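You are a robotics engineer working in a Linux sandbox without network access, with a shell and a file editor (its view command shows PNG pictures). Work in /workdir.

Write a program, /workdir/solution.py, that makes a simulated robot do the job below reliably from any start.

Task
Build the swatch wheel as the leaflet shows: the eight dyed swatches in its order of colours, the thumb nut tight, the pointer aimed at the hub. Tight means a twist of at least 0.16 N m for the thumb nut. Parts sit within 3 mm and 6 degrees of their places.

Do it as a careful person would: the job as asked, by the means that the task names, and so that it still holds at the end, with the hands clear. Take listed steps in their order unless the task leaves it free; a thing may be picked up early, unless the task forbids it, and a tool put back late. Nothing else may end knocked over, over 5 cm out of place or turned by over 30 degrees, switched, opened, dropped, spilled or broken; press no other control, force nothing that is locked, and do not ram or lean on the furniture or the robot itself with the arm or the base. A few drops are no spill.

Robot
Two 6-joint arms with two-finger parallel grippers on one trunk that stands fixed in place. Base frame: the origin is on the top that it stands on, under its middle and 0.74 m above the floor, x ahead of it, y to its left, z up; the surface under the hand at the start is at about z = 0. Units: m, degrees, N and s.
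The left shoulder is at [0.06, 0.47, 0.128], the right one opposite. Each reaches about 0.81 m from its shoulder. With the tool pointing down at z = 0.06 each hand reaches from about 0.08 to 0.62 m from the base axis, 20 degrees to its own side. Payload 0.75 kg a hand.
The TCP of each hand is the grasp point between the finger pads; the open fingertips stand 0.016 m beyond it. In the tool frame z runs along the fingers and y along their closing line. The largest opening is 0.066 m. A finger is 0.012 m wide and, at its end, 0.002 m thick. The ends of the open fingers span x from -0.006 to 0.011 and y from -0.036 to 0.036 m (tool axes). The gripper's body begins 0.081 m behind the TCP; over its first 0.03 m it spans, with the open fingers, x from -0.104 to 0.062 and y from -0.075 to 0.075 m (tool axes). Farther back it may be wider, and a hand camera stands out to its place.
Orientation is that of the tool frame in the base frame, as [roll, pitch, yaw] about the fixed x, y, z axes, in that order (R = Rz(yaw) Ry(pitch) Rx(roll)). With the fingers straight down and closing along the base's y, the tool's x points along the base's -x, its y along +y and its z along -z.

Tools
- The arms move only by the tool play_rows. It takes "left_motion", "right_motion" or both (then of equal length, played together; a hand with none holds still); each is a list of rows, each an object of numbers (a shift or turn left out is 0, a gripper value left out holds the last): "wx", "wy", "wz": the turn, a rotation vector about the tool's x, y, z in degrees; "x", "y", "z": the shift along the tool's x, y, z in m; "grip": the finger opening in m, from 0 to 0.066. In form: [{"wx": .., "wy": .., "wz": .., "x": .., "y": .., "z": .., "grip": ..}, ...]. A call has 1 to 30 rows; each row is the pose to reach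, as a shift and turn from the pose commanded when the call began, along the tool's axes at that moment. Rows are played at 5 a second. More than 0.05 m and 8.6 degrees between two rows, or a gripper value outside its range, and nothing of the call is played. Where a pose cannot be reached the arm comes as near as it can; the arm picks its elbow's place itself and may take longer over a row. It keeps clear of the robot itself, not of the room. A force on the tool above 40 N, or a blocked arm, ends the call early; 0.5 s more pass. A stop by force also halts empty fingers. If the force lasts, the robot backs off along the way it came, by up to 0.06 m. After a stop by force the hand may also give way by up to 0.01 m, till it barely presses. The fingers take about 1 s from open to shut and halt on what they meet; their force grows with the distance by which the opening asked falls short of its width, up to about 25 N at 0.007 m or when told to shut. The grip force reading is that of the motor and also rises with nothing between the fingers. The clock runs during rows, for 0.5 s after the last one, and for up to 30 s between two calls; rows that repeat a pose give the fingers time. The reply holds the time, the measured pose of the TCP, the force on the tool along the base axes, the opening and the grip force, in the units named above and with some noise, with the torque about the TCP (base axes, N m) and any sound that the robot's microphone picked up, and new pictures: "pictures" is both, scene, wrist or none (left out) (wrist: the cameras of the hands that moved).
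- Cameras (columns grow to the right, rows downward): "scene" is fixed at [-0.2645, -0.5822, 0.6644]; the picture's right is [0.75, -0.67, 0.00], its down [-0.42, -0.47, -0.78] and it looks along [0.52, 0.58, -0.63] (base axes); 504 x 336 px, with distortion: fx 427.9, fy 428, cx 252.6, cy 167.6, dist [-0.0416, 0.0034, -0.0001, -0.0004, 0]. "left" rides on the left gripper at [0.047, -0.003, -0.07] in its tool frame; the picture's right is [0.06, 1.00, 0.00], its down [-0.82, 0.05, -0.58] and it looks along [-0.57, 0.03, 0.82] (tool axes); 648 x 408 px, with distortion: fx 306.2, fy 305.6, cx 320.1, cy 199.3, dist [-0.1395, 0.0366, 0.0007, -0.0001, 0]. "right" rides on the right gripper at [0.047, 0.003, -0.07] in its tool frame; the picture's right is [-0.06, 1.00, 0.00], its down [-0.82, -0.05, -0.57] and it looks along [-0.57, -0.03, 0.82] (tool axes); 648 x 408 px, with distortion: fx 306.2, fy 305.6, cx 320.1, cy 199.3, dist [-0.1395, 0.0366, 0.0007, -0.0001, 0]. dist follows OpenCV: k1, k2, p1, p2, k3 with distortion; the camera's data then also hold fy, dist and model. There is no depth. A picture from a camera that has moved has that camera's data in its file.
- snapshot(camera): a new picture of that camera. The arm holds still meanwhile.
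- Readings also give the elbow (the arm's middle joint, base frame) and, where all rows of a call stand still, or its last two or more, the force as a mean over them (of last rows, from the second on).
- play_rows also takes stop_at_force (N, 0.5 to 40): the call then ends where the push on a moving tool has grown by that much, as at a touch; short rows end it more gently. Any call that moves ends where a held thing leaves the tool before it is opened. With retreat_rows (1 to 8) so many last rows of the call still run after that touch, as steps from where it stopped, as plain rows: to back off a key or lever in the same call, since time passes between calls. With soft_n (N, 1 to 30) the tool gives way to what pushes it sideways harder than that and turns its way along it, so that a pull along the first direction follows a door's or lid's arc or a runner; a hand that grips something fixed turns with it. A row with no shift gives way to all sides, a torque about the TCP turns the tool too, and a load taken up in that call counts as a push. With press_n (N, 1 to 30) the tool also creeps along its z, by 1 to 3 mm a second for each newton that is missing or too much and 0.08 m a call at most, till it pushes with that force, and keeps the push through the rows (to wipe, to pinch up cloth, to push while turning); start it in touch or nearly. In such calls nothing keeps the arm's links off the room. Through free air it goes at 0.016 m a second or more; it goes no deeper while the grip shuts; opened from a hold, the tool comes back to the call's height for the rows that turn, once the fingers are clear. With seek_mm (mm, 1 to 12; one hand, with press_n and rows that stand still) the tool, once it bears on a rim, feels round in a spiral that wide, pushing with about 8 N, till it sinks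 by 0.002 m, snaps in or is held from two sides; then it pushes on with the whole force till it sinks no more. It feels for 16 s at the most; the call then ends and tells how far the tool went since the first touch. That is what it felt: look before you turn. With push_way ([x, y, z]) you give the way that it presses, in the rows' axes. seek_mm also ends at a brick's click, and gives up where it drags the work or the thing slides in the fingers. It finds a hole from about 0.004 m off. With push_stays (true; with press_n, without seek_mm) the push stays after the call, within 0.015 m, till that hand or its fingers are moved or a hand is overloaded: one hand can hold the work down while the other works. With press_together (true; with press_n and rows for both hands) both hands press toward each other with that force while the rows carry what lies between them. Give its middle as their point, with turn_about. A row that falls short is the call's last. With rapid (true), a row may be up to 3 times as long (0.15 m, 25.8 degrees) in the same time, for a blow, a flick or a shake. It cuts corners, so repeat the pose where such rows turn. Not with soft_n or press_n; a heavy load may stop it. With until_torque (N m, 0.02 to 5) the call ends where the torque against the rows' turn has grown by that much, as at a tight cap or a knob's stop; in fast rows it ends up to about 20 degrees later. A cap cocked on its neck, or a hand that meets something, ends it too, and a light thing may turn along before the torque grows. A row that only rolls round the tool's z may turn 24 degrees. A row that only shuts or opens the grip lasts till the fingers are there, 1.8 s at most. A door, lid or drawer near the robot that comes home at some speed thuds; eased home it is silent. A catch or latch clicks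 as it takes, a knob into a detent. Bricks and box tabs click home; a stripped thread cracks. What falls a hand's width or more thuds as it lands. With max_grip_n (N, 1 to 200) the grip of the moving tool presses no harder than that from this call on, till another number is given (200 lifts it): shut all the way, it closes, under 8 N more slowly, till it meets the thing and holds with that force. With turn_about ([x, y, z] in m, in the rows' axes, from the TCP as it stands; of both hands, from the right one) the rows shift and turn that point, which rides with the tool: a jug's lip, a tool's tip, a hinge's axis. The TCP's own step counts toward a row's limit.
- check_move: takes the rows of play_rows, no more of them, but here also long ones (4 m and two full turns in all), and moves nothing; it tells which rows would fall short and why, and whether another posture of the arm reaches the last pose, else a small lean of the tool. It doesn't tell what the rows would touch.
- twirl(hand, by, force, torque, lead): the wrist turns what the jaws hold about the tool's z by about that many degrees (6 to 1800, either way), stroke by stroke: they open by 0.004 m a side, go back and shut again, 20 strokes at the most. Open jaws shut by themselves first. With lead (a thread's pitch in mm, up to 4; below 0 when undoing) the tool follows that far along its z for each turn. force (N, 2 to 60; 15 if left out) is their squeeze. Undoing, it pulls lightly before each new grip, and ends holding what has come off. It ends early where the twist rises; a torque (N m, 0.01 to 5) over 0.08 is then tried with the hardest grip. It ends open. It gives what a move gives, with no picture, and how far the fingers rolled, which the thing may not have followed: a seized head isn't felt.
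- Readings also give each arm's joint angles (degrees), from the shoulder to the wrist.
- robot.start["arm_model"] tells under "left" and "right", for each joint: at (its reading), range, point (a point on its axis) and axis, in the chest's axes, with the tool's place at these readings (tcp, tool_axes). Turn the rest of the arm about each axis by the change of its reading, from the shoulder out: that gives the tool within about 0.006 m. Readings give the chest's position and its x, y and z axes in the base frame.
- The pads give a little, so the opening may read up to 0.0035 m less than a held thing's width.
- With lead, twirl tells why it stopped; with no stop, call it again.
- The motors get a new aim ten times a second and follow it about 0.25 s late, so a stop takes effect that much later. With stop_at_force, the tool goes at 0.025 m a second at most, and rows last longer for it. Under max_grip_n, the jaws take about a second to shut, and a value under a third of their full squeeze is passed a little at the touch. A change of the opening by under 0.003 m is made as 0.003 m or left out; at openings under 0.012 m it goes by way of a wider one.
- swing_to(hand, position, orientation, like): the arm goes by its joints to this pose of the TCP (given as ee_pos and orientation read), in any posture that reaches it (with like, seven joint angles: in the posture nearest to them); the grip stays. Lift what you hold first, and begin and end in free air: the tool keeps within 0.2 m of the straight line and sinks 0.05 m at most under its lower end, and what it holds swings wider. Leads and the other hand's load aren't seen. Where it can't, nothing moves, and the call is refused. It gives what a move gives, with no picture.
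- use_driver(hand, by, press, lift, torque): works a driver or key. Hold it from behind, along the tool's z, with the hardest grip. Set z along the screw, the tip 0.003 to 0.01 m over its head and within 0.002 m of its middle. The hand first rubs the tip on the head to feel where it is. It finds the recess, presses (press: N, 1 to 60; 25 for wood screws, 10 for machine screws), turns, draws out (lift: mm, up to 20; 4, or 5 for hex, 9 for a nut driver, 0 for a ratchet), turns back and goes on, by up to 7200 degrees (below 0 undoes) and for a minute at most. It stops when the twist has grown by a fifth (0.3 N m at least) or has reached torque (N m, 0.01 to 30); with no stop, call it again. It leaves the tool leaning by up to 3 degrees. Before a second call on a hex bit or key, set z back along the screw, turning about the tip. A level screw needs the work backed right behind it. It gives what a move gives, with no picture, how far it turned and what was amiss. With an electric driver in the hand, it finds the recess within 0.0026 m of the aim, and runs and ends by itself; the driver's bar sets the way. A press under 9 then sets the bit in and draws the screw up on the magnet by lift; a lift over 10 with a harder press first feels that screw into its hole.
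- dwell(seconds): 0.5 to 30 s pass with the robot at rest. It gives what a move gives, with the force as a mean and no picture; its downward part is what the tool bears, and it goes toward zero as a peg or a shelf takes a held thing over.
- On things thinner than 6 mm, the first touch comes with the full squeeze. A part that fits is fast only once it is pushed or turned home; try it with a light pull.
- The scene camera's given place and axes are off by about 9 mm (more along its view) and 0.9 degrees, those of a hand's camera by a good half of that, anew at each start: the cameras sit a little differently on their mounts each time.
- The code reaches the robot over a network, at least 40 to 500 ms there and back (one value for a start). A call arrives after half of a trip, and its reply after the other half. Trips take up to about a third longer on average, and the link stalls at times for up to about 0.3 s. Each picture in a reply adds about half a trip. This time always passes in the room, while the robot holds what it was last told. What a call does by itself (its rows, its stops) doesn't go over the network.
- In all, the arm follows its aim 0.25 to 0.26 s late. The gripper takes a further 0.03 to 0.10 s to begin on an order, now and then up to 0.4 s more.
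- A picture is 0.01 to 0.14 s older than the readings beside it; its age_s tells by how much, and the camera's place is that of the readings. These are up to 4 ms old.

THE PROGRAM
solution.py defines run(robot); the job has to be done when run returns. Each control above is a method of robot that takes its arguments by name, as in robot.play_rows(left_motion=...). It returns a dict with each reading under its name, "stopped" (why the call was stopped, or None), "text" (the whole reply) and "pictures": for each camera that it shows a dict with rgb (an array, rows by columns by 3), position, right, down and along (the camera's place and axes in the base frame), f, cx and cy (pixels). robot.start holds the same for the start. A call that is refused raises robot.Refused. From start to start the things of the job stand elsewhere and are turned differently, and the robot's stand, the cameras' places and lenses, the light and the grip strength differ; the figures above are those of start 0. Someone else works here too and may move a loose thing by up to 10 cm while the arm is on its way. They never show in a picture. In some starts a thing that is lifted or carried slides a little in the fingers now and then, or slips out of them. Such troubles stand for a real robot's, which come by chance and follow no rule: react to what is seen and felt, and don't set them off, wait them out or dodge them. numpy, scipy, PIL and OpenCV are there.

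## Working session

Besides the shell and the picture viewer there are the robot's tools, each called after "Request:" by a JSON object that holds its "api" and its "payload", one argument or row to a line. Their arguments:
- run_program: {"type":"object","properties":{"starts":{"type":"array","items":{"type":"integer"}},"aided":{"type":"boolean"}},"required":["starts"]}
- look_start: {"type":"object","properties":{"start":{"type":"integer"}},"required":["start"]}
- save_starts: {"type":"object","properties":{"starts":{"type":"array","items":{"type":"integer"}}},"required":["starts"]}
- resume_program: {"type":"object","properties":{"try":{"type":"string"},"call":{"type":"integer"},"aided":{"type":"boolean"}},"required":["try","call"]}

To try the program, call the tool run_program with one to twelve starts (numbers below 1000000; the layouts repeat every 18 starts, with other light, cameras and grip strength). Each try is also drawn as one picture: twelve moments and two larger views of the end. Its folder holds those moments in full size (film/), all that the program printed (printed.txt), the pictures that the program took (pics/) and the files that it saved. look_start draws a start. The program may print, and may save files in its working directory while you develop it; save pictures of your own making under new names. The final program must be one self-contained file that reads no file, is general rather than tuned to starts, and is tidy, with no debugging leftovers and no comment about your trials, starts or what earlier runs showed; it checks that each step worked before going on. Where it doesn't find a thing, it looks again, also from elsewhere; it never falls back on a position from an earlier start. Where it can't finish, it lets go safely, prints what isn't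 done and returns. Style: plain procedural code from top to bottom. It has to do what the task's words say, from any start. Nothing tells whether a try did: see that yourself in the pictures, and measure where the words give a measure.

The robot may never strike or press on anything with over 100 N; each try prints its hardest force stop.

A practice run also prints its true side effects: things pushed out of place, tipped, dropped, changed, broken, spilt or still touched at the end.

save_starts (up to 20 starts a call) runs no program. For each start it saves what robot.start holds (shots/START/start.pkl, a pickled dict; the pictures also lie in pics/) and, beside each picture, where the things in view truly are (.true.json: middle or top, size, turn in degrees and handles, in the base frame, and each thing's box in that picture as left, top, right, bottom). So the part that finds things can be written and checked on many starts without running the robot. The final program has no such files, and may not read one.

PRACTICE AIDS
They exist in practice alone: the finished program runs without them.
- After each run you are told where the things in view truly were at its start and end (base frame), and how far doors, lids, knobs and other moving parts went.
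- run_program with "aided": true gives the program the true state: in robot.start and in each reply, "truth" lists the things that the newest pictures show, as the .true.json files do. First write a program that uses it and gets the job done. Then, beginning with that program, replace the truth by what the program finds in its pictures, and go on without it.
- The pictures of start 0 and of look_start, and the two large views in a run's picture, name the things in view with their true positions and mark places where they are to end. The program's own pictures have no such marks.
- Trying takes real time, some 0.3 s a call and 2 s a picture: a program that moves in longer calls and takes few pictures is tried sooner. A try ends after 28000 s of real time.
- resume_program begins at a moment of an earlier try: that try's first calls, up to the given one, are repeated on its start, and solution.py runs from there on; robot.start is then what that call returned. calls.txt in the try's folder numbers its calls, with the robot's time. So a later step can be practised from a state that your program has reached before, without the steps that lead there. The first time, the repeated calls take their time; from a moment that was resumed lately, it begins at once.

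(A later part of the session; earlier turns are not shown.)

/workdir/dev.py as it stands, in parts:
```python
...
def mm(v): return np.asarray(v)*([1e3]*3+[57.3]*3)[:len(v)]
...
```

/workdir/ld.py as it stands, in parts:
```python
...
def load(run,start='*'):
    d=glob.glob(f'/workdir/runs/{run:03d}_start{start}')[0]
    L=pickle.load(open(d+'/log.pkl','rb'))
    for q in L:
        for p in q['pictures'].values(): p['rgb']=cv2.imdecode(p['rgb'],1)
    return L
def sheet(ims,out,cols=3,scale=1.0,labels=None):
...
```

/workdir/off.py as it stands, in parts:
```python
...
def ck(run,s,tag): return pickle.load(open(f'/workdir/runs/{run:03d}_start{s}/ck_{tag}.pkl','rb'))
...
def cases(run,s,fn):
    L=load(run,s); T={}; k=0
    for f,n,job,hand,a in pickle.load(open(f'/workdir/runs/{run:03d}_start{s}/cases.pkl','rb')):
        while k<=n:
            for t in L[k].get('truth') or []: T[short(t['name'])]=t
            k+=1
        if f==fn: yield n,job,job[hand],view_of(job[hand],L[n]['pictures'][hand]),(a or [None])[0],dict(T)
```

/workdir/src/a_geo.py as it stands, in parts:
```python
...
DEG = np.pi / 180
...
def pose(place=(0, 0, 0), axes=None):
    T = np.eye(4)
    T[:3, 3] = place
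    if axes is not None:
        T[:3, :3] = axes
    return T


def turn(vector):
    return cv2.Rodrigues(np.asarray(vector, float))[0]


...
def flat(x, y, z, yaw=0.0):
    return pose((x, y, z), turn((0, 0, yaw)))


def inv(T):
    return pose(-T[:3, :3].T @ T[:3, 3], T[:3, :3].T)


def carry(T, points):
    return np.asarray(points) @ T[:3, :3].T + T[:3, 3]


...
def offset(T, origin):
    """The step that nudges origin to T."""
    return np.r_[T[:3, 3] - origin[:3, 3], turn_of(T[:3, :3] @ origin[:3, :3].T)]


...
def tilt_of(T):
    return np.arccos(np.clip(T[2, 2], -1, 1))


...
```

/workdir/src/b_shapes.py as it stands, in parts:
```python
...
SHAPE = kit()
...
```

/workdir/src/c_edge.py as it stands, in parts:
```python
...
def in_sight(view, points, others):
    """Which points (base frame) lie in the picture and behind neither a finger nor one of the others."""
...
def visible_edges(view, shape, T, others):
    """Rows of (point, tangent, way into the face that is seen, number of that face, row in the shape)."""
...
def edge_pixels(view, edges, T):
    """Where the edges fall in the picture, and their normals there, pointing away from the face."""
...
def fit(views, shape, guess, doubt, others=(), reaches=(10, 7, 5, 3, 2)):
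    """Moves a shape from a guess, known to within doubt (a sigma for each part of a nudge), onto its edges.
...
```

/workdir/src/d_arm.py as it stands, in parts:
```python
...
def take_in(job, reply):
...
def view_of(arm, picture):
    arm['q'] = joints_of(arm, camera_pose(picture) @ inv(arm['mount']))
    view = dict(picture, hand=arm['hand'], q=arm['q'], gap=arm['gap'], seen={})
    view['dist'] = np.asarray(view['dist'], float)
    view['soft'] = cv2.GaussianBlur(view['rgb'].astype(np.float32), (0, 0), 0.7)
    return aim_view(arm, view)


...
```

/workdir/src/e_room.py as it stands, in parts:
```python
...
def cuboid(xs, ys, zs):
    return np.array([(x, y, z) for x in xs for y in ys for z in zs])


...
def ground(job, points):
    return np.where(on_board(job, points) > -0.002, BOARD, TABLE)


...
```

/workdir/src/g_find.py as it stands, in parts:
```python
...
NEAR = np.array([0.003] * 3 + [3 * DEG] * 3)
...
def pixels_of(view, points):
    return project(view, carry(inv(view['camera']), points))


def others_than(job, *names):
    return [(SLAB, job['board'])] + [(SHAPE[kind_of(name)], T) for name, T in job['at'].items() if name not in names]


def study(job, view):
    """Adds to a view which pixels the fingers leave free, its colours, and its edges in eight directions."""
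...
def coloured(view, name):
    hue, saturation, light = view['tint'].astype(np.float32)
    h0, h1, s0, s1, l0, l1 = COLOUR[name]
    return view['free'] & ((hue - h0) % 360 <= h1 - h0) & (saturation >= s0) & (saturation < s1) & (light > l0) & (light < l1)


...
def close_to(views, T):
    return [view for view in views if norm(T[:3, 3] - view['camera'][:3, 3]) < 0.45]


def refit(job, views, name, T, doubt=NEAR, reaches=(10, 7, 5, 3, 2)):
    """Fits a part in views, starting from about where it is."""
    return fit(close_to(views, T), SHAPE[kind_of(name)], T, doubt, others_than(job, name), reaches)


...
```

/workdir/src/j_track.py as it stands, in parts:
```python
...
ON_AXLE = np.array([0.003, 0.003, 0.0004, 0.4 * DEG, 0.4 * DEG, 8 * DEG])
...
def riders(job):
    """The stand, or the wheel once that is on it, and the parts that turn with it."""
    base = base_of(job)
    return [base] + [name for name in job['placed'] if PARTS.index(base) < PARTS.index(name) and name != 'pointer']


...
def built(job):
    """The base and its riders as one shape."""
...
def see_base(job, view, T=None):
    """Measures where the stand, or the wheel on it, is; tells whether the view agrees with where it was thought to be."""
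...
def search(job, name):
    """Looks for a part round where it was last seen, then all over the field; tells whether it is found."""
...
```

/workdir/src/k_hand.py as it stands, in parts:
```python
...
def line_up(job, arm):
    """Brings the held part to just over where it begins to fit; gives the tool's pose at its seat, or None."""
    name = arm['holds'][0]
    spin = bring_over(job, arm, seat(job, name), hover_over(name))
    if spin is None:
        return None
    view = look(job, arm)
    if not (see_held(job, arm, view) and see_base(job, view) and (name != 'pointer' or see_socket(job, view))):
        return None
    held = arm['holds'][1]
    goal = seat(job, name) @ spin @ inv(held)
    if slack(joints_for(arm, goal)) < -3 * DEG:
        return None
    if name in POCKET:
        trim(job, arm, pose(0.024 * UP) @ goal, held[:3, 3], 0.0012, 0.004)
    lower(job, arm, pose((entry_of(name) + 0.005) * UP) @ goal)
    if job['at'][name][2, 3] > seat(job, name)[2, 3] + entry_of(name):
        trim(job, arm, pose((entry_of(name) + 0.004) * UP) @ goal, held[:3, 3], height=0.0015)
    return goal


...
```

View /workdir/runs/026_start105/film.png

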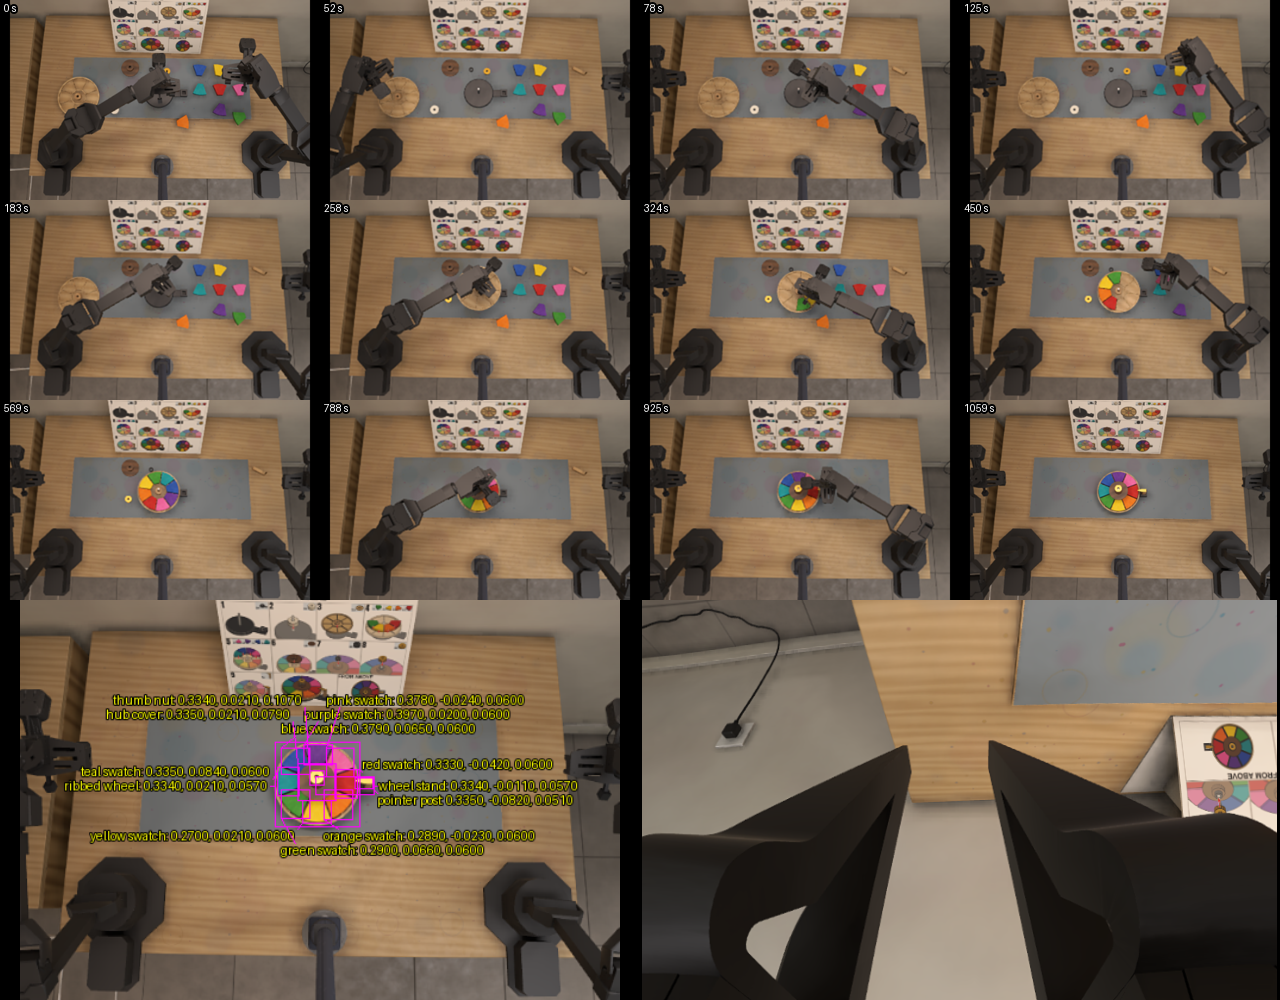

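```bash
cd /workdir; sed -n '/CHECKPOINT nut/,$p' runs/026_start100/notes.txt | cut -c1-170 | grep -v "truth"
```

```text
[412 793s] CHECKPOINT nut call 412
[412 793s] set aside pointer [ 340.   -360.     15.43]
[412 793s] pick pointer right [ 11.27  35.57  78.28  -2.43  73.66 -19.93]
[417 804s]   loose pointer 0.93197185 84 [-0.34 -0.16  0.47  0.02 -0.59  0.04]
[418 806s]     lower [ 1.69 -0.43  1.72  0.28 -0.2   0.06] [ 0.5 -0.2  2.2]
[419 807s]     trim 1 [-0.71  0.02  2.05  0.42  0.49 -0.02]
[420 808s]     lower [ 1.38 -0.97  1.62 -0.04 -0.43 -0.01] [ 0.9 -1.4  1.7]
[421 810s]     trim 1 [-0.66 -0.16  0.53  0.16  0.18 -0.08]
[424 812s]   held pointer 0.6361014 0.7992292 55 [ 0.06 -0.44 -0.03 -0.05  0.08 -0.46] gap 12.90
[424 812s] put pointer 0.89 [ 20.58   0.22 127.96   5.1   37.3   -9.21]
[426 815s]   held pointer 0.74863017 0.9622642 53 [-0.75  0.03 -0.22 -0.02 -0.28 -0.08] gap 12.90
[427 817s]     lower [ 0.67 -1.01  1.12  0.09  0.13 -0.32] [0.4 1.  2.5]
[428 818s]     trim 1 [ 0.14 -1.66  0.44 -0.21  0.33  0.34]
[429 820s]     lower [ 0.58 -0.7   0.24 -0.15  0.22 -0.23] [ 0.8 -1.3  4.2]
[432 822s]   loose pointer 0.6978337 87 [ 1.22  0.88 -3.32 -2.06  3.93 -0.02]
[432 822s] pick pointer right [23.79 36.38 83.24 -1.52 99.97 -3.51]
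[434 826s]   loose pointer 0.86399066 108 [-1.26 -1.12 -2.   -1.5   2.2  -0.27]
[435 828s]     lower [ 2.09  0.03  0.73  0.48 -0.6  -0.1 ] [-1.6 -0.7  1.3]
[436 828s]     trim 1 [ 1.14 -0.3   1.31  0.35 -0.22 -0.08]
[437 830s]     lower [ 1.11 -0.12  0.02  0.23 -0.4  -0.1 ] [-0.8 -0.7  1. ]
[438 831s]     trim 1 [ 0.33 -0.27  0.61  0.15 -0.11 -0.18]
[441 834s]   held pointer 0.5456522 0.6 95 [ 0.92  0.01 -0.16 -0.12  0.05  0.15] gap 12.60
[441 834s] put pointer 4.31 [ 49.73   6.41 117.36  34.32  34.87 -61.16]
[443 840s]   held pointer 0.51488894 0.56380147 94 [ 0.26  0.06 -0.41 -0.02 -0.01  0.01] gap 12.60
[443 840s]   base 0.6252826 342 [ 0.12  0.67  1.09 -0.12 -0.19 -0.27]
[443 840s]   socket 0.83200747 79 [-0.45  0.98  0.05 -0.03 -0.04  0.07]
[444 842s]     lower [ 1.15 -1.04 -0.13 -0.18 -0.13  0.  ] [0.2 0.3 2.6]
[447 845s]     trim 3 [-0.57 -0.5  -0.91 -0.15  0.31  0.27]
[448 846s]     lower [ 0.54  0.65  2.45  0.3  -0.18  0.03] [ 0.4 -1.   6.3]
[449 848s]     lower [ 0.63  6.4  10.04  1.55 -0.63 -0.26] [-1.   2.2 11.4]
[450 849s] put pointer 4.31 [ 49.97   6.68 117.02  34.16  34.85 -60.86]
[452 851s]   held pointer 0.4617425 0.49752215 96 [ 0.53  0.24  0.15 -0.19  0.15  0.08] gap 12.60
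[452 851s]   NOT SEEN IN HAND pointer
[452 851s] FAILED TRY pointer
[452 851s] PUT AWAY pointer
[452 851s] put pointer 4.19 [  31.15   18.42  101.45   36.11   61.93 -103.39]
[454 854s]   held pointer 0.49 0.86567163 67 [ 5.83 -0.13 -7.33  0.04 15.61 -0.4 ] gap 12.60
[455 857s]     lower [ 0.06  0.45  0.08 -0.33 -0.47  0.19] [0.5 0.1 1.2]
[455 857s]     trim 0 [ 0.5   0.11  0.98 -0.33 -0.47  0.19]
[456 858s]     lower [ 1.01 -0.03  0.38 -0.35 -0.34 -0.04] [ 0.5 -1.   4.6]
[459 861s]   loose pointer 0.40796396 103 [0.67 0.15 2.67 0.18 0.15 0.51]
[459 861s]   FORGET pointer
[461 866s] found pointer None [ 360.44 -159.79   14.76] 75.56
[461 866s] set aside pointer [ 400.   -120.     15.43]
[461 866s] pick pointer right [ 54.39  23.94  93.8   -4.37  61.32 114.06]
[463 872s]   loose pointer 0.82241935 106 [ 0.87 -0.02 -2.22 -2.22 -3.46 -5.72]
[464 873s]     lower [ 1.13 -0.57 -0.1   0.2  -0.15 -0.02] [1.3 0.4 2.7]
[464 873s]     trim 0 [ 1.15 -0.54 -0.1   0.2  -0.15 -0.02]
[465 875s]     lower [ 0.63  0.03  0.86  0.21 -0.14  0.05] [0.3 1.4 1.9]
[466 876s]     trim 1 [ 0.05 -0.56 -0.72  0.03 -0.    0.13]
[469 879s]   held pointer 0.5531199 0.60793656 96 [-0.3  -0.07 -0.22  0.01 -0.75  0.07] gap 12.90
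[469 879s] put pointer 0.18 [ 44.16  25.27  89.83   0.89  67.27 -13.55]
[471 885s]   held pointer 0.5988718 0.66204125 97 [-0.43 -0.02 -0.18  0.08 -0.66  0.08] gap 12.90
[472 887s]     lower [ 0.19  0.3   0.56  0.34 -0.35 -0.08] [0.8 1.5 2.1]
[473 888s]     trim 1 [-1.11 -1.05 -1.26 -0.15  0.18 -0.11]
[474 889s]     lower [-0.3  -0.47 -1.3  -0.03  0.01  0.04] [-2.6 -1.8  1. ]
[477 892s]   loose pointer 0.78070176 114 [ 0.97  1.25 -1.99  4.64 -2.44 -0.14]
[477 892s] set aside pointer [ 320. -200.    9.]
[477 892s] pick pointer right [ 38.35  10.49 122.61  34.67  18.88 -47.57]
[479 897s]   loose pointer 0.6870166 106 [ 0.65  1.6   0.38  5.21 -3.12 -0.06]
[480 899s]     lower [-0.54  1.28 -0.13 -0.28  0.16  0.12] [-0.2  0.9  2.7]
[481 900s]     trim 1 [ 0.51  0.35 -0.42 -0.47  0.08 -0.21]
[482 901s]     lower [ 0.03  1.06 -0.05  0.15 -0.09  0.25] [0.2 0.9 2.5]
[484 903s]     trim 2 [ 0.35 -0.71 -0.93 -0.43  0.07 -0.09]
[487 906s]   held pointer 0.2351427 0.25500786 53 [-0.06  0.05  0.03  0.12  0.07 -0.04] gap 12.90
[487 906s]   NOT SEEN IN HAND pointer
[487 906s] FAILED TRY pointer
[487 906s] PUT AWAY pointer
[487 906s] put pointer 7.28 [ 31.4   18.56 106.17  53.11  42.6   89.01]
[489 912s]   held pointer 0.28 0.51808006 85 [ -6.18  -0.18  -2.93   0.08 -14.09   0.4 ] gap 12.90
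[490 914s]     lower [-0.93  1.34 -1.23 -0.62  0.03  0.16] [1.3 0.7 2.5]
[490 914s]     trim 0 [-1.    0.7  -0.4  -0.62  0.03  0.16]
[491 916s]     lower [-1.05  0.56 -0.26 -0.35  0.08  0.35] [1.  1.2 2.4]
[494 918s]   loose pointer 0.5205795 123 [ -1.66 -10.12   0.95  -0.14   0.19  -2.68]
[494 918s]   FORGET pointer
[496 925s] found pointer None [ 396.65 -124.15    8.91] 0.08
[496 925s] pick pointer right [  45.19   28.29   80.09    1.95   70.02 -122.37]
[498 931s]   loose pointer 0.9864865 74 [ 0.19 -0.16 -0.12  0.02  0.07  0.14]
[499 932s]     lower [-0.25  0.75  1.29 -0.01 -0.22 -0.16] [1.2 1.1 1.9]
[499 932s]     trim 0 [-0.21  0.75  1.29 -0.01 -0.22 -0.16]
[500 934s]     lower [0.02 1.14 0.96 0.05 0.01 0.01] [-1.   0.2  2.7]
[501 935s]     trim 1 [ 0.44  0.61  0.6  -0.16 -0.05  0.11]
[504 938s]   held pointer 0.8462963 0.97727275 88 [ 0.32 -0.13 -0.45  0.12 -0.56  0.11] gap 12.90
[504 938s] put pointer 0.21 [ 58.91  19.33  92.99   1.8   66.68 -29.1 ]
[506 942s]   held pointer 0.85056734 0.97273237 93 [ 0.29 -0.06  0.46  0.03  1.19  0.13] gap 12.90
[506 942s]   base 0.8031291 302 [ 0.37 -0.08  0.05 -0.3   0.07  0.12]
[506 942s]   socket 0.8935025 54 [-0.85  0.89 -0.03 -0.06 -0.01  0.04]
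[507 944s]     lower [-0.31  0.43 -1.98 -0.19  0.06 -0.04] [ 3.1  6.5 -0.5]
[507 944s]     trim 0 [-0.37  0.24 -0.98 -0.19  0.06 -0.04]
[508 945s]     lower [ 0.85  0.41  0.91 -0.09 -0.22  0.1 ] [-0.8  0.7  3.3]
[509 947s]     lower [ 1.    0.47  1.2  -0.07 -0.21  0.06] [0.3 0.3 2.5]
[512 950s]   base 0.83227134 424 [-0.16 -0.08 -0.09  0.02  0.04  0.03]
[512 950s]   seated? pointer 0.95652175 0.9714286 69 [-0.23  0.2   0.84  0.33 -0.11 -0.24] [-0.33  0.24  0.05  0.02 -0.01 -0.25]
[512 950s] CHECKPOINT pointer call 512
[515 960s]   base 0.89685786 882 [-0.41  0.54 -0.4   0.31  0.03  0.02]
[515 960s]   seated? pointer 0.8411215 0.8 107 [ 1.49  0.26  0.38  0.09 -1.41  1.29] [ 0.4  -0.08 -0.    0.01 -0.1   2.  ]
[516 966s] real 1871.41 cpu 66.45
```

```bash
cd /workdir; sed -n '/CHECKPOINT nut/,$p' runs/026_start105/notes.txt | cut -c1-170 | grep -v "truth"; cat pv.py
```

```text
[426 859s] CHECKPOINT nut call 426
[426 859s] set aside pointer [ 400. -360.    9.]
[426 859s] pick pointer right [ -24.09   17.32  120.84   56.9    52.3  -125.68]
[431 873s]   loose pointer 0.94871795 117 [-0.08 -1.16 -0.11 -0.29 -0.26  0.01]
[432 875s]     lower [ 0.18  2.13  0.07 -0.39 -0.11  0.12] [1.  1.1 2.3]
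[433 876s]     trim 1 [-0.2  -0.87 -2.39 -1.48 -0.11  0.24]
[434 878s]     lower [-1.24 -0.18 -1.38 -0.18  0.2   0.12] [0.1 1.1 1.4]
[435 879s]     trim 1 [ 0.26  0.32 -0.1   0.12  0.13 -0.21]
[438 882s]   held pointer 0.7166667 0.95652175 46 [-0.23 -0.04 -0.02 -0.19 -0.07  0.14] gap 12.90
[438 882s] put pointer 11.31 [ 43.44  15.54 117.18 -48.15  71.74 -51.33]
[440 889s]   held pointer 0.6961539 0.93333334 45 [-0.77  0.02  0.76  0.15 -0.25 -0.15] gap 12.90
[441 892s]     lower [ 0.66  0.4  -1.46  0.67  0.15 -0.06] [ 0.9 -0.1  1.6]
[441 892s]     trim 0 [ 0.49  1.1  -0.61  0.67  0.15 -0.06]
[442 893s]     lower [-0.26  0.65  0.66  0.5   0.1   0.01] [-1.3 -0.5  6. ]
[445 896s]   loose pointer 0.89908254 109 [ 4.17 -3.75  2.07 -0.13 -0.11  0.23]
[445 896s] pick pointer right [  16.12    7.43  112.27    3.27   59.47 -106.13]
[447 900s]   loose pointer 1.0 81 [-0.01 -0.03 -0.3  -0.02 -0.15 -0.2 ]
[448 902s]     lower [ 0.73 -0.    0.76  0.02 -0.    0.31] [0.2 1.1 1.9]
[448 902s]     trim 0 [ 0.74  0.    0.76  0.02 -0.    0.31]
[449 904s]     lower [ 0.34 -0.07  0.47  0.01 -0.04  0.25] [ 0.8 -0.2  2.7]
[450 906s]     trim 1 [-0.47 -0.73  0.19 -0.15  0.21  0.26]
[453 909s]   held pointer 0.8 0.90625 96 [-0.16  0.25 -0.85 -0.38 -0.24  0.22] gap 12.90
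[453 909s] put pointer 0.20 [ 52.93  23.72  86.14   2.3   69.23 -38.93]
[455 913s]   held pointer 0.8720339 0.9897959 98 [ 0.22  0.06  0.2  -0.08  0.43  0.09] gap 12.90
[455 913s]   base 0.8100597 278 [ 0.4  -2.51  1.39 -0.4  -0.16  0.05]
[455 913s]   socket 0.5495603 60 [-0.52 -2.79  0.01 -0.01  0.02  0.42]
[456 916s]     lower [-1.18  0.41 -0.34 -0.13 -0.05 -0.3 ] [1.1 0.8 1.7]
[459 919s]     trim 3 [ 0.42 -0.49  0.72 -0.32 -0.36 -0.12]
[460 921s]     lower [ 0.51  2.29  9.18  0.7  -0.49 -0.16] [-0.7 -0.2 11.8]
[461 925s]     circle 2.00 [ 0.47  3.62  9.06  1.01 -0.66  0.05]
[462 929s]     circle 3.00 [ 0.65  3.92  8.84  1.1  -0.64  0.25]
[463 933s]     circle 4.00 [ 0.14  3.54  8.03  1.21 -0.63  0.27]
[464 934s] put pointer 0.18 [ 52.36  22.72  87.71   2.52  68.26 -40.08]
[466 936s]   held pointer 0.75 0.988001 99 [ 5.08  0.27  1.42 -0.23  4.44  0.06] gap 12.90
[466 936s]   base 0.81140906 269 [ 0.07 -0.13  0.12 -0.05  0.05  0.08]
[466 936s]   socket 0.51626295 59 [-0.29 -2.75  0.02 -0.02  0.01 -0.1 ]
[467 939s]     lower [-0.87  1.19 -1.59 -0.37  0.06  0.01] [ 4.4  6.2 -0.3]
[475 949s]     trim 8 [-0.16 -0.26  0.97 -0.68  0.04  0.08]
[476 950s]     lower [-0.    2.79  6.54  0.25 -0.19  0.14] [-0.6  1.  11.7]
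[477 954s]     circle 2.00 [-0.15  2.82  6.5   0.66 -0.35  0.25]
[478 958s]     circle 3.00 [ 0.02  3.31  6.26  0.75 -0.15  0.07]
[479 962s]     circle 4.00 [ 0.32  3.43  6.08  0.76 -0.34  0.35]
[480 964s] put pointer 0.28 [ 51.23  20.42  91.17   5.37  63.5  -42.29]
[482 966s]   held pointer 0.70 0.915784 103 [ 4.34  0.05 -1.14 -0.05  4.25 -0.03] gap 12.90
[482 966s]   base 0.77569336 299 [ 0.08  0.36 -0.33  0.05 -0.07 -0.06]
[482 966s]   socket 0.5843761 60 [-0.34 -4.36  0.    0.02  0.01  0.05]
[483 969s]     lower [-1.45  0.07 -3.7  -0.32  0.1   0.1 ] [ 3.8  5.7 -0.1]
[488 975s]     trim 5 [-0.08  0.28 -0.91 -0.01 -0.26  0.24]
[489 976s]     lower [ 0.07  1.67  6.98  0.7  -0.21  0.1 ] [-0.5 -0.3 10.1]
[490 980s]     circle 2.00 [ 1.35  2.93  6.89  0.83 -0.6   0.03]
[491 984s]     circle 3.00 [ 0.95  3.62  6.89  0.83 -0.52 -0.16]
[492 988s]     circle 4.00 [ 0.22  3.62  6.47  0.92 -0.4   0.07]
[493 990s] FAILED TRY pointer
[493 990s] PUT AWAY pointer
[493 990s] put pointer 0.45 [ 43.96   4.97 116.01   4.99  49.37 -19.4 ]
[495 993s]   held pointer 0.81422764 0.9126214 103 [ 1.22 -0.19 -0.07  0.11  2.37 -0.25] gap 12.90
[496 995s]     lower [-0.35 -0.07 -0.02 -0.34  0.02  0.  ] [0.2 0.9 2.1]
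[496 995s]     trim 0 [-0.37 -0.43  0.98 -0.34  0.02  0.  ]
[497 997s]     lower [-0.17 -0.11  0.74 -0.27 -0.08  0.14] [-1.4  0.4  3.9]
[500 1000s]   loose pointer 0.98310935 123 [-0.76 -1.64  0.86  0.24  0.2  -0.09]
[503 1010s]   base 0.8549055 1014 [-0.85  2.76 -0.4   0.43 -0.29 -0.07]
[503 1010s]   colours [8. 0. 0. 0. 0. 0. 0. 0.]
[506 1018s] pick pointer right [ 44.66   9.61 109.22   2.98  60.25 -17.33]
[508 1021s]   loose pointer 1.0 89 [ 0.1   0.05 -0.18 -0.08 -0.05 -0.18]
[509 1023s]     lower [ 1.48 -0.85  0.38  0.04 -0.17 -0.06] [0.8 0.6 2.3]
[510 1024s]     trim 1 [-0.57  0.35  0.38  0.37  0.45 -0.34]
[511 1026s]     lower [ 1.65 -1.18 -0.08 -0.18 -0.22 -0.23] [ 0.9 -0.3  1.6]
[512 1028s]     trim 1 [-0.61  0.1   0.32  0.23  0.38  0.09]
[515 1031s]   held pointer 0.88163626 0.99964356 99 [ 0.14 -0.13  0.05  0.06 -0.01 -0.01] gap 12.90
[515 1031s] put pointer 0.20 [ 52.71  23.85  85.7    2.83  69.6  -39.47]
[517 1034s]   held pointer 0.8608979 0.97471565 99 [ 0.22  0.04 -0.05 -0.03  0.23  0.12] gap 12.90
[517 1034s]   base 0.7696987 271 [ 0.7  -2.9   0.49 -0.46  0.29  0.09]
[517 1034s]   socket 0.94310087 61 [-0.53  2.57 -0.04 -0.04 -0.04  0.02]
[518 1036s]     lower [-0.49 -0.34 -0.05 -0.   -0.03  0.01] [0.5 0.5 2. ]
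[518 1036s]     trim 0 [-0.46 -0.34  0.95 -0.   -0.03  0.01]
[519 1038s]     lower [-0.4  -0.4   1.2   0.02 -0.01  0.  ] [ 0.3 -0.4  1.3]
[520 1039s]     lower [-0.3   0.04  0.77 -0.06  0.   -0.01] [0.2 1.3 2.7]
[523 1042s]   base 0.8686214 439 [-0.01  0.48  0.03  0.05  0.08 -0.07]
[523 1042s]   seated? pointer 1.0 1.0 87 [-0.53  1.06  0.08 -0.98  0.28  0.13] [-0.23  2.09 -0.01 -0.07 -0.    0.09]
[523 1042s] CHECKPOINT pointer call 523
[526 1053s]   base 0.85585946 875 [-0.64  2.25 -0.72  0.44 -0.31 -0.03]
[526 1053s]   seated? pointer 0.814433 0.85714287 97 [ 0.8   0.06 -0.51 -0.36 -1.06  0.52] [-0.35  0.98 -0.02 -0.02 -0.07  0.76]
[527 1059s] real 2197.69 cpu 64.71
# pv.py run start calls... : sheet of the pictures taken at these calls (or all after a call with +N)
import sys; from ld import *
L=load(int(sys.argv[1]),sys.argv[2]); a=sys.argv[3:]
sc=float(a.pop()[1:]) if a[-1][0]=='x' else 0.75
ids=[i for i,q in enumerate(L) if q['pictures'] and i>=int(a[0])] if a[0][0]=='+' else [int(x) for x in a]
ims=[(i,p['rgb']) for i in ids for p in L[i]['pictures'].values()][:12]
sheet([m for _,m in ims],'tmp/pv.png',min(len(ims),max(1,int(2000/(648*sc)))),sc,[i for i,_ in ims])
```

```bash
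cd /workdir; python3 pv.py 26 100 417 424 432 434 441 443 452 459 463 469 477 487 x0.75
```

```text
(no output)
```

View /workdir/tmp/pv.png

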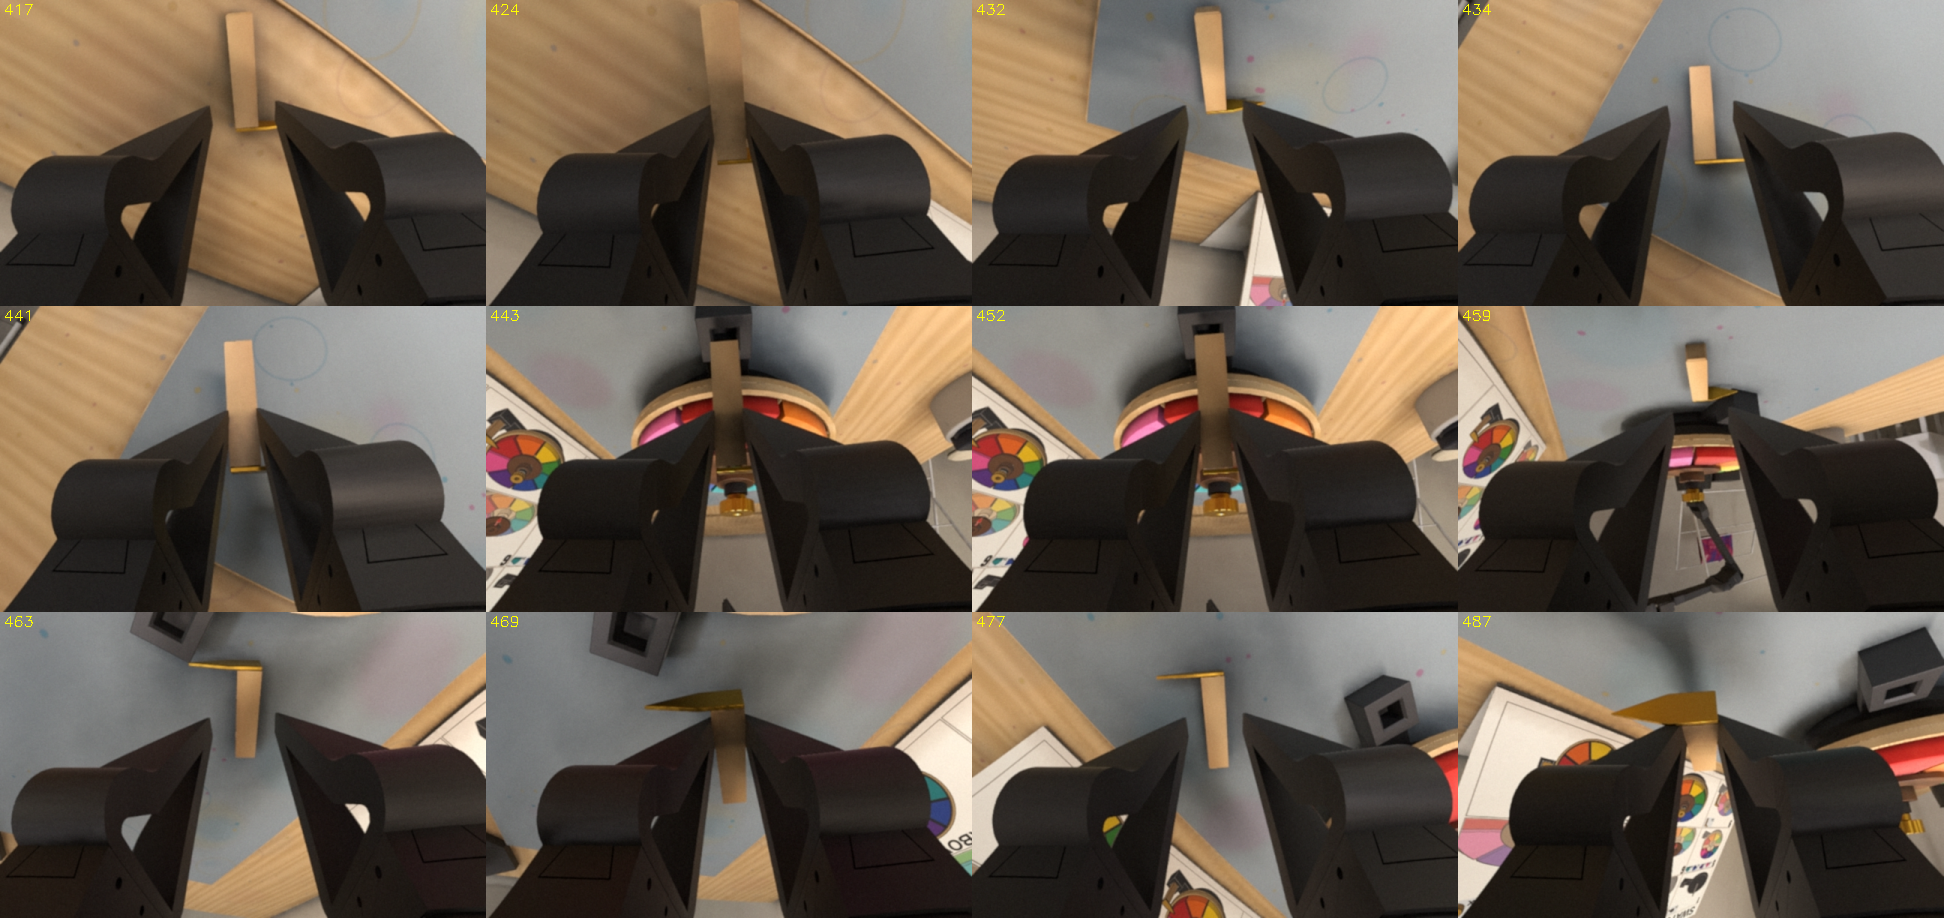

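```bash
cd /workdir; cat off.py ld.py t30.py; ls runs | awk -F_ '{print $1}' | uniq -c | tr '\n' ' '; du -sh runs; df -h . | tail -1
```

```text
from ld import *
import glob as _g,json,time,sys
for _f in sorted(_g.glob('/workdir/src/*.py')): exec(compile(open(_f).read(),_f,'exec'))
exec(open('/workdir/dev.py').read())
np.set_printoptions(precision=2,suppress=True,linewidth=200)
class Fake:
    def __init__(s,start): s.start=start
SURV=[(7,0)]+[(8,s) for s in(1,3,4,6,7,10,11,14,15,16)]
def short(n): return n.replace(' swatch','').replace('wheel stand','stand').replace('pointer post','pointer').split()[-1]
def replay(run,s,job=None,upto=None):
    L=load(run,s); job=job or begin(Fake(L[0])); V=[]; T={}
    for i,q in enumerate(L[:upto]):
        for t in q.get('truth') or []: T[short(t['name'])]=t
        if 'left_ee_pos' in q: take_in(job,q)
        if q['call'][0]=='snapshot':
            h=q['call'][1]['camera']; V.append(view_of(job[h],q['pictures'][h])); V[-1]['call']=i; V[-1]['truth']={short(t['name']):t for t in q.get('truth') or []}
    return job,V,T
def tpose(T,name):
    t=T[name]; a=t['yaw']*DEG; c=np.array(t['centre'])+heading(a)*{'stand':-0.032,'pointer':0.0145}.get(name,0)
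    return flat(c[0],c[1],c[2]-t['size'][2]/2,a)
def draw(v,W,sc=1,shapes=None):
    im=cv2.resize(v['rgb'],None,fx=sc,fy=sc,interpolation=cv2.INTER_CUBIC)
    for n,T in W.items():
        e=visible_edges(v,SHAPE[kind_of(n)],T,[(SHAPE[kind_of(m)],b) for m,b in W.items() if m!=n])
        if len(e):
            for p in edge_pixels(v,e,T)[0]:
                x,y=int(round((p[0]+.5)*sc-.5)),int(round((p[1]+.5)*sc-.5)); im[y:y+1+(sc>2),x:x+1+(sc>2)]=(0,255,0) if n not in POCKET else (255,255,255)
    return im
def calibrated(run,s):
    job,V,T=replay(run,s); A,at=pickle.load(open('/workdir/tmp/t2.pkl','rb'))[s]
    for h in HANDS: job[h].update(A[h])
    for v in V: aim_view(job[v['hand']],v)
    names=[n for n in at if n!='stand']
    X=np.array([tpose(T,n)[:2,3] for n in names]); Y=np.array([at[n][:2,3] for n in names]); x,y=X-X.mean(0),Y-Y.mean(0)
    a=np.arctan2((x[:,0]*y[:,1]-x[:,1]*y[:,0]).sum(),(x*y).sum()); G=flat(*Y.mean(0),0,a)@flat(*-X.mean(0),0)
    job['at']=dict(at); b=T['board']; job['board']=G@flat(*b['centre'][:2],0,(b['yaw']+90)*DEG)
    return job,V,T,G
def compare(job,T):
    names=[n for n in job['at']]; mid=lambda n:(SHAPE[kind_of(n)]['corners'].min(0)+SHAPE[kind_of(n)]['corners'].max(0))/2
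    X=np.array([T[n]['centre'] for n in names]); Y=np.array([carry(job['at'][n],mid(n)) for n in names]); x,y=(X-X.mean(0))[:,:2],(Y-Y.mean(0))[:,:2]
    a=np.arctan2((x[:,0]*y[:,1]-x[:,1]*y[:,0]).sum(),(x*y).sum()); G=flat(*Y.mean(0)[:2],0,a)@flat(*-X.mean(0)[:2],0)
    E=(Y-carry(G,X))*1e3; tl=np.array([tilt_of(job['at'][n])/DEG-T[n]['tilt'] for n in names])
    return f"rms {np.sqrt((E**2).mean(0))} missing {[n for n in PARTS if n not in names]} "+' '.join(f'{n}{e}t{t:.0f}' for n,e,t in zip(names,E,tl) if norm(e)>1.8 or abs(t)>2)
def crop(v,n,T,sc=6,r=50,shape=None):
    e=visible_edges(v,shape or SHAPE[kind_of(n)],T,[]); px,nn,c=match_edges(v,e,T,2); at=edge_pixels(v,e,T)[0]; err=((at-px)*nn).sum(1)
    c0=at.mean(0).astype(int); x0,y0=max(c0[0]-r,0),max(c0[1]-r,0); im=cv2.resize((255*(v['rgb'][y0:y0+2*r,x0:x0+2*r]/255)**.7).astype('u1'),None,fx=sc,fy=sc,interpolation=cv2.INTER_CUBIC)
    for p,ok,cc in zip(at,np.abs(err)<1.2,c): cv2.circle(im,tuple(((p-(x0,y0)+.5)*sc).astype(int)),2,(0,255,0) if ok and cc>10 else (0,255,255) if ok and cc>4 else (255,0,0),-1)
    return im
def vw(job,L,i):
    j=max(k for k in range(i) if 'left_ee_pos' in L[k])
    if 'left_finger_gap' in L[j]: take_in(job,L[j])
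    h=L[i]['call'][1]['camera']; return view_of(job[h],L[i]['pictures'][h])
def ck(run,s,tag): return pickle.load(open(f'/workdir/runs/{run:03d}_start{s}/ck_{tag}.pkl','rb'))
def note(*a): print(*a)
def cases(run,s,fn):
    L=load(run,s); T={}; k=0
    for f,n,job,hand,a in pickle.load(open(f'/workdir/runs/{run:03d}_start{s}/cases.pkl','rb')):
        while k<=n:
            for t in L[k].get('truth') or []: T[short(t['name'])]=t
            k+=1
        if f==fn: yield n,job,job[hand],view_of(job[hand],L[n]['pictures'][hand]),(a or [None])[0],dict(T)
import pickle,cv2,numpy as np,glob
def load(run,start='*'):
    d=glob.glob(f'/workdir/runs/{run:03d}_start{start}')[0]
    L=pickle.load(open(d+'/log.pkl','rb'))
    for q in L:
        for p in q['pictures'].values(): p['rgb']=cv2.imdecode(p['rgb'],1)
    return L
def sheet(ims,out,cols=3,scale=1.0,labels=None):
    o=[]
    for i,im in enumerate(ims):
        im=im[:,:,::-1].copy()
        if scale!=1: im=cv2.resize(im,None,fx=scale,fy=scale,interpolation=cv2.INTER_CUBIC if scale>1 else cv2.INTER_AREA)
        if labels: cv2.putText(im,str(labels[i]),(3,14),0,0.5,(0,255,255),1)
        o.append(im)
    h=max(i.shape[0] for i in o); w=max(i.shape[1] for i in o)
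    o=[np.pad(i,((0,h-i.shape[0]),(0,w-i.shape[1]),(0,0))) for i in o]
    while len(o)%cols: o.append(np.zeros_like(o[0]))
    cv2.imwrite(out,np.vstack([np.hstack(o[i:i+cols]) for i in range(0,len(o),cols)]))
def plot(series,w=260,h=190,title=''):
    im=np.full((h,w,3),255,'u1'); X=np.concatenate([s[0] for s in series]); Y=np.concatenate([s[1] for s in series])
    x0,x1,y0,y1=X.min(),X.max()+1e-9,Y.min(),Y.max()+1e-9
    f=lambda x,y:np.c_[8+(x-x0)/(x1-x0)*(w-16),h-16-(y-y0)/(y1-y0)*(h-32)].astype('i4')
    if y0<0<y1: cv2.polylines(im,[f(np.array([x0,x1]),np.zeros(2))],False,(180,180,180))
    for s,c in zip(series,[(200,0,0),(0,0,220),(0,150,0),(0,0,0),(200,0,200),(0,150,150)]*5):
        P=f(np.asarray(s[0]),np.asarray(s[1]))
        if len(s)>2: cv2.polylines(im,[P],False,c)
        for p in P: cv2.circle(im,tuple(map(int,p)),2,c,-1)
    cv2.putText(im,f'{title} y {y0:.2f}..{y1:.2f}',(2,11),0,0.4,(0,0,0)); cv2.putText(im,f'x {x0:.2f}..{x1:.2f}',(2,h-3),0,0.4,(0,0,0))
    cv2.rectangle(im,(0,0),(w-1,h-1),(0,0,0)); return im
exec(open('off.py').read())
import resource
def note(*a): pass
run,s=int(sys.argv[1]),int(sys.argv[2])
job,V,T=replay(run,s,upto=52)
print('after views',resource.getrusage(0).ru_maxrss/1e3,len(V))
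views=[]
for h in HANDS:
    Vh=[v for v in V if v['hand']==h]; job[h]['finger views']=Vh[1:3]; find_mount(job[h],Vh[:3]); Vh=[Vh[0]]+Vh[3:]
    for v in Vh: aim_view(job[h],v)
    for v in Vh[:4 if h=='left' else 3]: sight_stand(job,v)
    views+=Vh
print('after stand',resource.getrusage(0).ru_maxrss/1e3)
t=time.process_time(); calibrate(job,views); print('after cal',resource.getrusage(0).ru_maxrss/1e3,time.process_time()-t)
print(compare(job,T))
      1 002       1 003       1 004       3 005      12 006       1 007      10 008       1 009       1 010       1 011       1 012       1 013       1 014       1 015       1 016       1 017       1 018       2 019       6 020       6 021       1 022       6 023      12 024       6 025       6 026 3.3G	runs
/dev/vda        252G  5.0G   77G   7% /
```

```bash
cd /workdir; cat > t34.py <<'EOF'
exec(open('off.py').read())
def note(*a): pass
import os,re
def survey_state(run,s):
    job=ck(run,s,'survey'); n=int(re.search(r'CHECKPOINT survey call (\d+)',open(f'runs/{run:03d}_start{s}/notes.txt').read()).group(1))
    L=pickle.load(open(f'runs/{run:03d}_start{s}/log.pkl','rb'))[:n+1]; V=[]
    for i,q in enumerate(L):
        if 'left_ee_pos' in q: take_in(job,q)
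        if q['call'][0]=='snapshot':
            h=q['call'][1]['camera']; p=q['pictures'][h]; p['rgb']=cv2.imdecode(p['rgb'],1); V.append(view_of(job[h],p)); V[-1]['call']=i
    return job,V
def allruns(layouts=None,first=20):
    for d in sorted(_g.glob('runs/*_start*')):
        run,s=int(d[5:8]),int(d.split('start')[1])
        if run>=first and os.path.exists(d+'/ck_survey.pkl') and os.path.exists(d+'/log.pkl') and (layouts is None or s%18 in layouts): yield run,s
if __name__=='__main__':
  post=cuboid((-.007,.007),(-.007,.007),(0,.065)); beak=np.array([(x,y,z) for x,y in((-.008,-.007),(-.008,.007),(-.012,.007),(-.012,-.007),(-.035,0)) for z in(.065,.0665)])
  for run,s in allruns((3,6,7,10,15,16,11)):
    job,V=survey_state(run,s)
    if 'pointer' not in job['at']: print(run,s,'none'); continue
    T0=job['at']['pointer']; V=close_to(V,T0); out=[]
    for flip in (np.eye(4),pose((0,0,.0665),turn((np.pi,0,0)))):
        for k in range(4):
            T=T0@flip@flat(0,0,0,k*np.pi/2); c=carry(T,SHAPE['pointer']['corners']); low=(c[:,2]-ground(job,c)).min()
            sup=0; col=0
            for v in V:
                f=refit(job,[v],'pointer',T,NEAR/3,(4,3,2)); sup+=(f['share']-.5)*f['count']
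                if not in_sight(v,carry(T,beak),[]).any(): continue
                study(job,v); m=np.zeros(v['free'].shape,'u1')
                cv2.fillConvexPoly(m,cv2.convexHull(pixels_of(v,carry(T,beak)).round().astype('i4')),1); m=cv2.dilate(m,np.ones((3,3)))
                cv2.fillConvexPoly(m,cv2.convexHull(pixels_of(v,carry(T,post)).round().astype('i4')),0)
                col+=(coloured(v,'pointer')&(m>0)).sum()
            out.append(f'{low*1e3:3.0f}/{sup:3.0f}/{col:4d}')
    print(run,s,f'L{s%18} t{tilt_of(T0)/DEG:.0f}',' | '.join(out))
EOF
time python3 t34.py
```

```text
20 10 L10 t90  -0/123/ 272 |  -0/ 86/  71 |  -0/ 80/   6 | -28/ 95/   9 |  -3/ 76/   0 | -28/ 76/   0 |  -0/ 69/   0 |  -0/ 68/   0
20 15 L15 t90  -0/168/ 384 |  -0/136/   7 | -28/142/   3 |  -0/146/  30 |  -0/110/   2 |  -0/132/   8 | -28/130/  30 |  -3/128/   6
20 3 L3 t90  -0/217/ 350 |  -0/179/  95 |  -0/168/  13 | -28/210/  16 |  -0/133/   0 | -28/134/   0 |  -0/ 97/   0 |  -0/119/   0
20 6 L6 t90  -9/258/ 739 | -28/203/  31 |  -9/177/  19 |  -9/200/ 113 |  -9/155/   3 |  -9/150/  11 |  -9/125/   5 | -37/169/  12
20 7 L7 t90  -9/178/ 454 | -28/147/  42 |  -9/135/  18 |  -9/122/  66 |  -9/107/   2 |  -9/101/   2 |  -9/ 97/   1 | -37/113/   2
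21 10 L10 t90  -0/117/ 285 |  -0/ 80/  61 |  -0/ 81/   4 | -28/ 95/   8 |  -3/ 80/   0 | -28/ 88/   0 |  -0/ 77/   0 |  -0/ 68/   0
21 16 L16 t90  -9/233/ 396 |  -9/142/  22 | -28/185/  18 |  -9/135/  24 |  -9/136/   3 |  -9/152/   3 | -28/173/   2 |  -9/135/   0
21 3 L3 t90  -0/224/ 359 |  -0/181/  90 |  -0/168/   7 | -28/207/  14 |  -0/135/   0 | -28/144/   1 |  -0/ 95/   0 |  -0/119/   0
21 6 L6 t90  -9/260/ 687 | -28/216/  37 |  -9/180/  13 |  -9/209/  99 |  -9/153/   0 |  -9/150/   3 |  -9/126/   8 | -28/174/   5
21 7 L7 t90  -0/191/ 466 | -28/145/  36 |  -0/141/  18 |  -0/136/  71 |  -2/112/   0 |  -0/104/   1 |  -0/102/   1 | -28/114/   0
24 11 L11 t0  -0/ 77/ 239 |  -0/ 42/  12 |  -0/ 33/   1 |  -0/ 23/   2 |  -0/ 59/   0 |  -0/ 72/   0 |  -9/ 75/   0 |  -0/ 93/   0
24 25 L7 t90  -0/170/ 410 | -28/135/  21 |  -0/120/   8 |  -0/127/  44 |  -3/ 99/   0 |  -0/ 79/   0 |  -0/ 83/   0 | -28/ 94/   0
25 24 L6 t90  -9/199/ 563 | -29/160/  24 |  -9/136/   7 |  -9/167/  72 |  -9/108/   0 |  -9/111/   1 |  -9/ 87/   1 | -28/127/   3
25 28 L10 t90  -0/130/ 309 |  -0/ 92/  68 |  -0/ 92/   4 | -28/100/   7 |  -3/ 82/   0 | -28/ 89/   0 |  -0/ 77/   0 |  -0/ 78/   0
26 100 L10 t90 -28/ 91/   4 |  -0/108/ 226 |  -0/ 84/  51 |  -0/ 76/   2 | -28/ 71/   0 |  -0/ 62/   0 |  -0/ 59/   0 |  -3/ 64/   0
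26 101 L11 t0  -0/ 70/ 245 |  -0/ 27/  14 |  -0/ 15/   1 |  -0/ 15/   5 |  -0/ 52/   0 |  -0/ 63/   0 |  -9/ 56/   0 |  -0/ 70/   0
26 105 L15 t90  -0/183/ 392 |  -0/138/  19 | -28/159/   9 |  -0/149/  20 |  -0/119/   8 |  -0/131/   7 | -28/135/  20 |  -2/131/   2
real	0m17.481s
user	0m17.168s
sys	0m0.425s
```

```bash
cd /workdir; cat > t35.py <<'EOF'
exec(open('off.py').read())
def note(*a): print(*[np.round(x,2) if isinstance(x,(float,np.ndarray,np.floating)) else x for x in a])
ims=[]
for n,job,arm,v,name,T in cases(26,105,'see_base'):
    if n in (455,517):
        T0=job['at']['wheel'].copy(); S0=job['at']['stand'].copy(); see_base(job,v)
        sh=built(job)
        for TT in (T0,job['at']['wheel']):
            f=fit([v],sh,TT,ON_AXLE,others_than(job,*riders(job)),(3,2)); print(n,f['share'],f['count'],mm(offset(f['pose'],T0)),np.sqrt(np.diag(np.linalg.inv(f['weight'])))*1e3)
        im=v['rgb'].copy(); im=cv2.resize(im,None,fx=1.5,fy=1.5,interpolation=cv2.INTER_CUBIC)
        for TT,col in ((T0,(0,255,0)),(job['at']['wheel'],(255,0,255))):
            e=visible_edges(v,sh,TT,[])
            for p in edge_pixels(v,e,TT)[0]: x,y=((p+.5)*1.5-.5).round().astype(int); im[y:y+2,x:x+2]=col
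        e=visible_edges(v,SHAPE['stand'],S0,others_than(job,'stand'))
        for p in edge_pixels(v,e,S0)[0]: x,y=((p+.5)*1.5-.5).round().astype(int); im[y:y+2,x:x+2]=(0,255,255)
        ims.append(im[:460])
sheet(ims,'tmp/pv.png',2)
EOF
python3 t35.py
```

```text
  base 0.81 278 [ 0.4  -2.51  1.39 -0.4  -0.16  0.05]
455 0.7989642 276 [ 0.29 -1.53  0.93 -0.17  0.04  0.02] [0.21 0.53 0.25 2.96 3.8  2.83]
455 0.80640143 277 [ 0.31 -2.89  1.6  -0.39 -0.07  0.09] [0.2  0.49 0.22 2.83 3.64 2.86]
  base 0.77 271 [ 0.7  -2.9   0.49 -0.46  0.29  0.09]
517 0.7592804 266 [ 0.57 -1.62  0.06 -0.41  0.35 -0.06] [0.2  0.56 0.24 2.72 3.83 2.79]
517 0.79051155 272 [ 0.62 -3.39  0.71 -0.45  0.36  0.15] [0.2  0.49 0.23 2.8  3.83 2.91]
```

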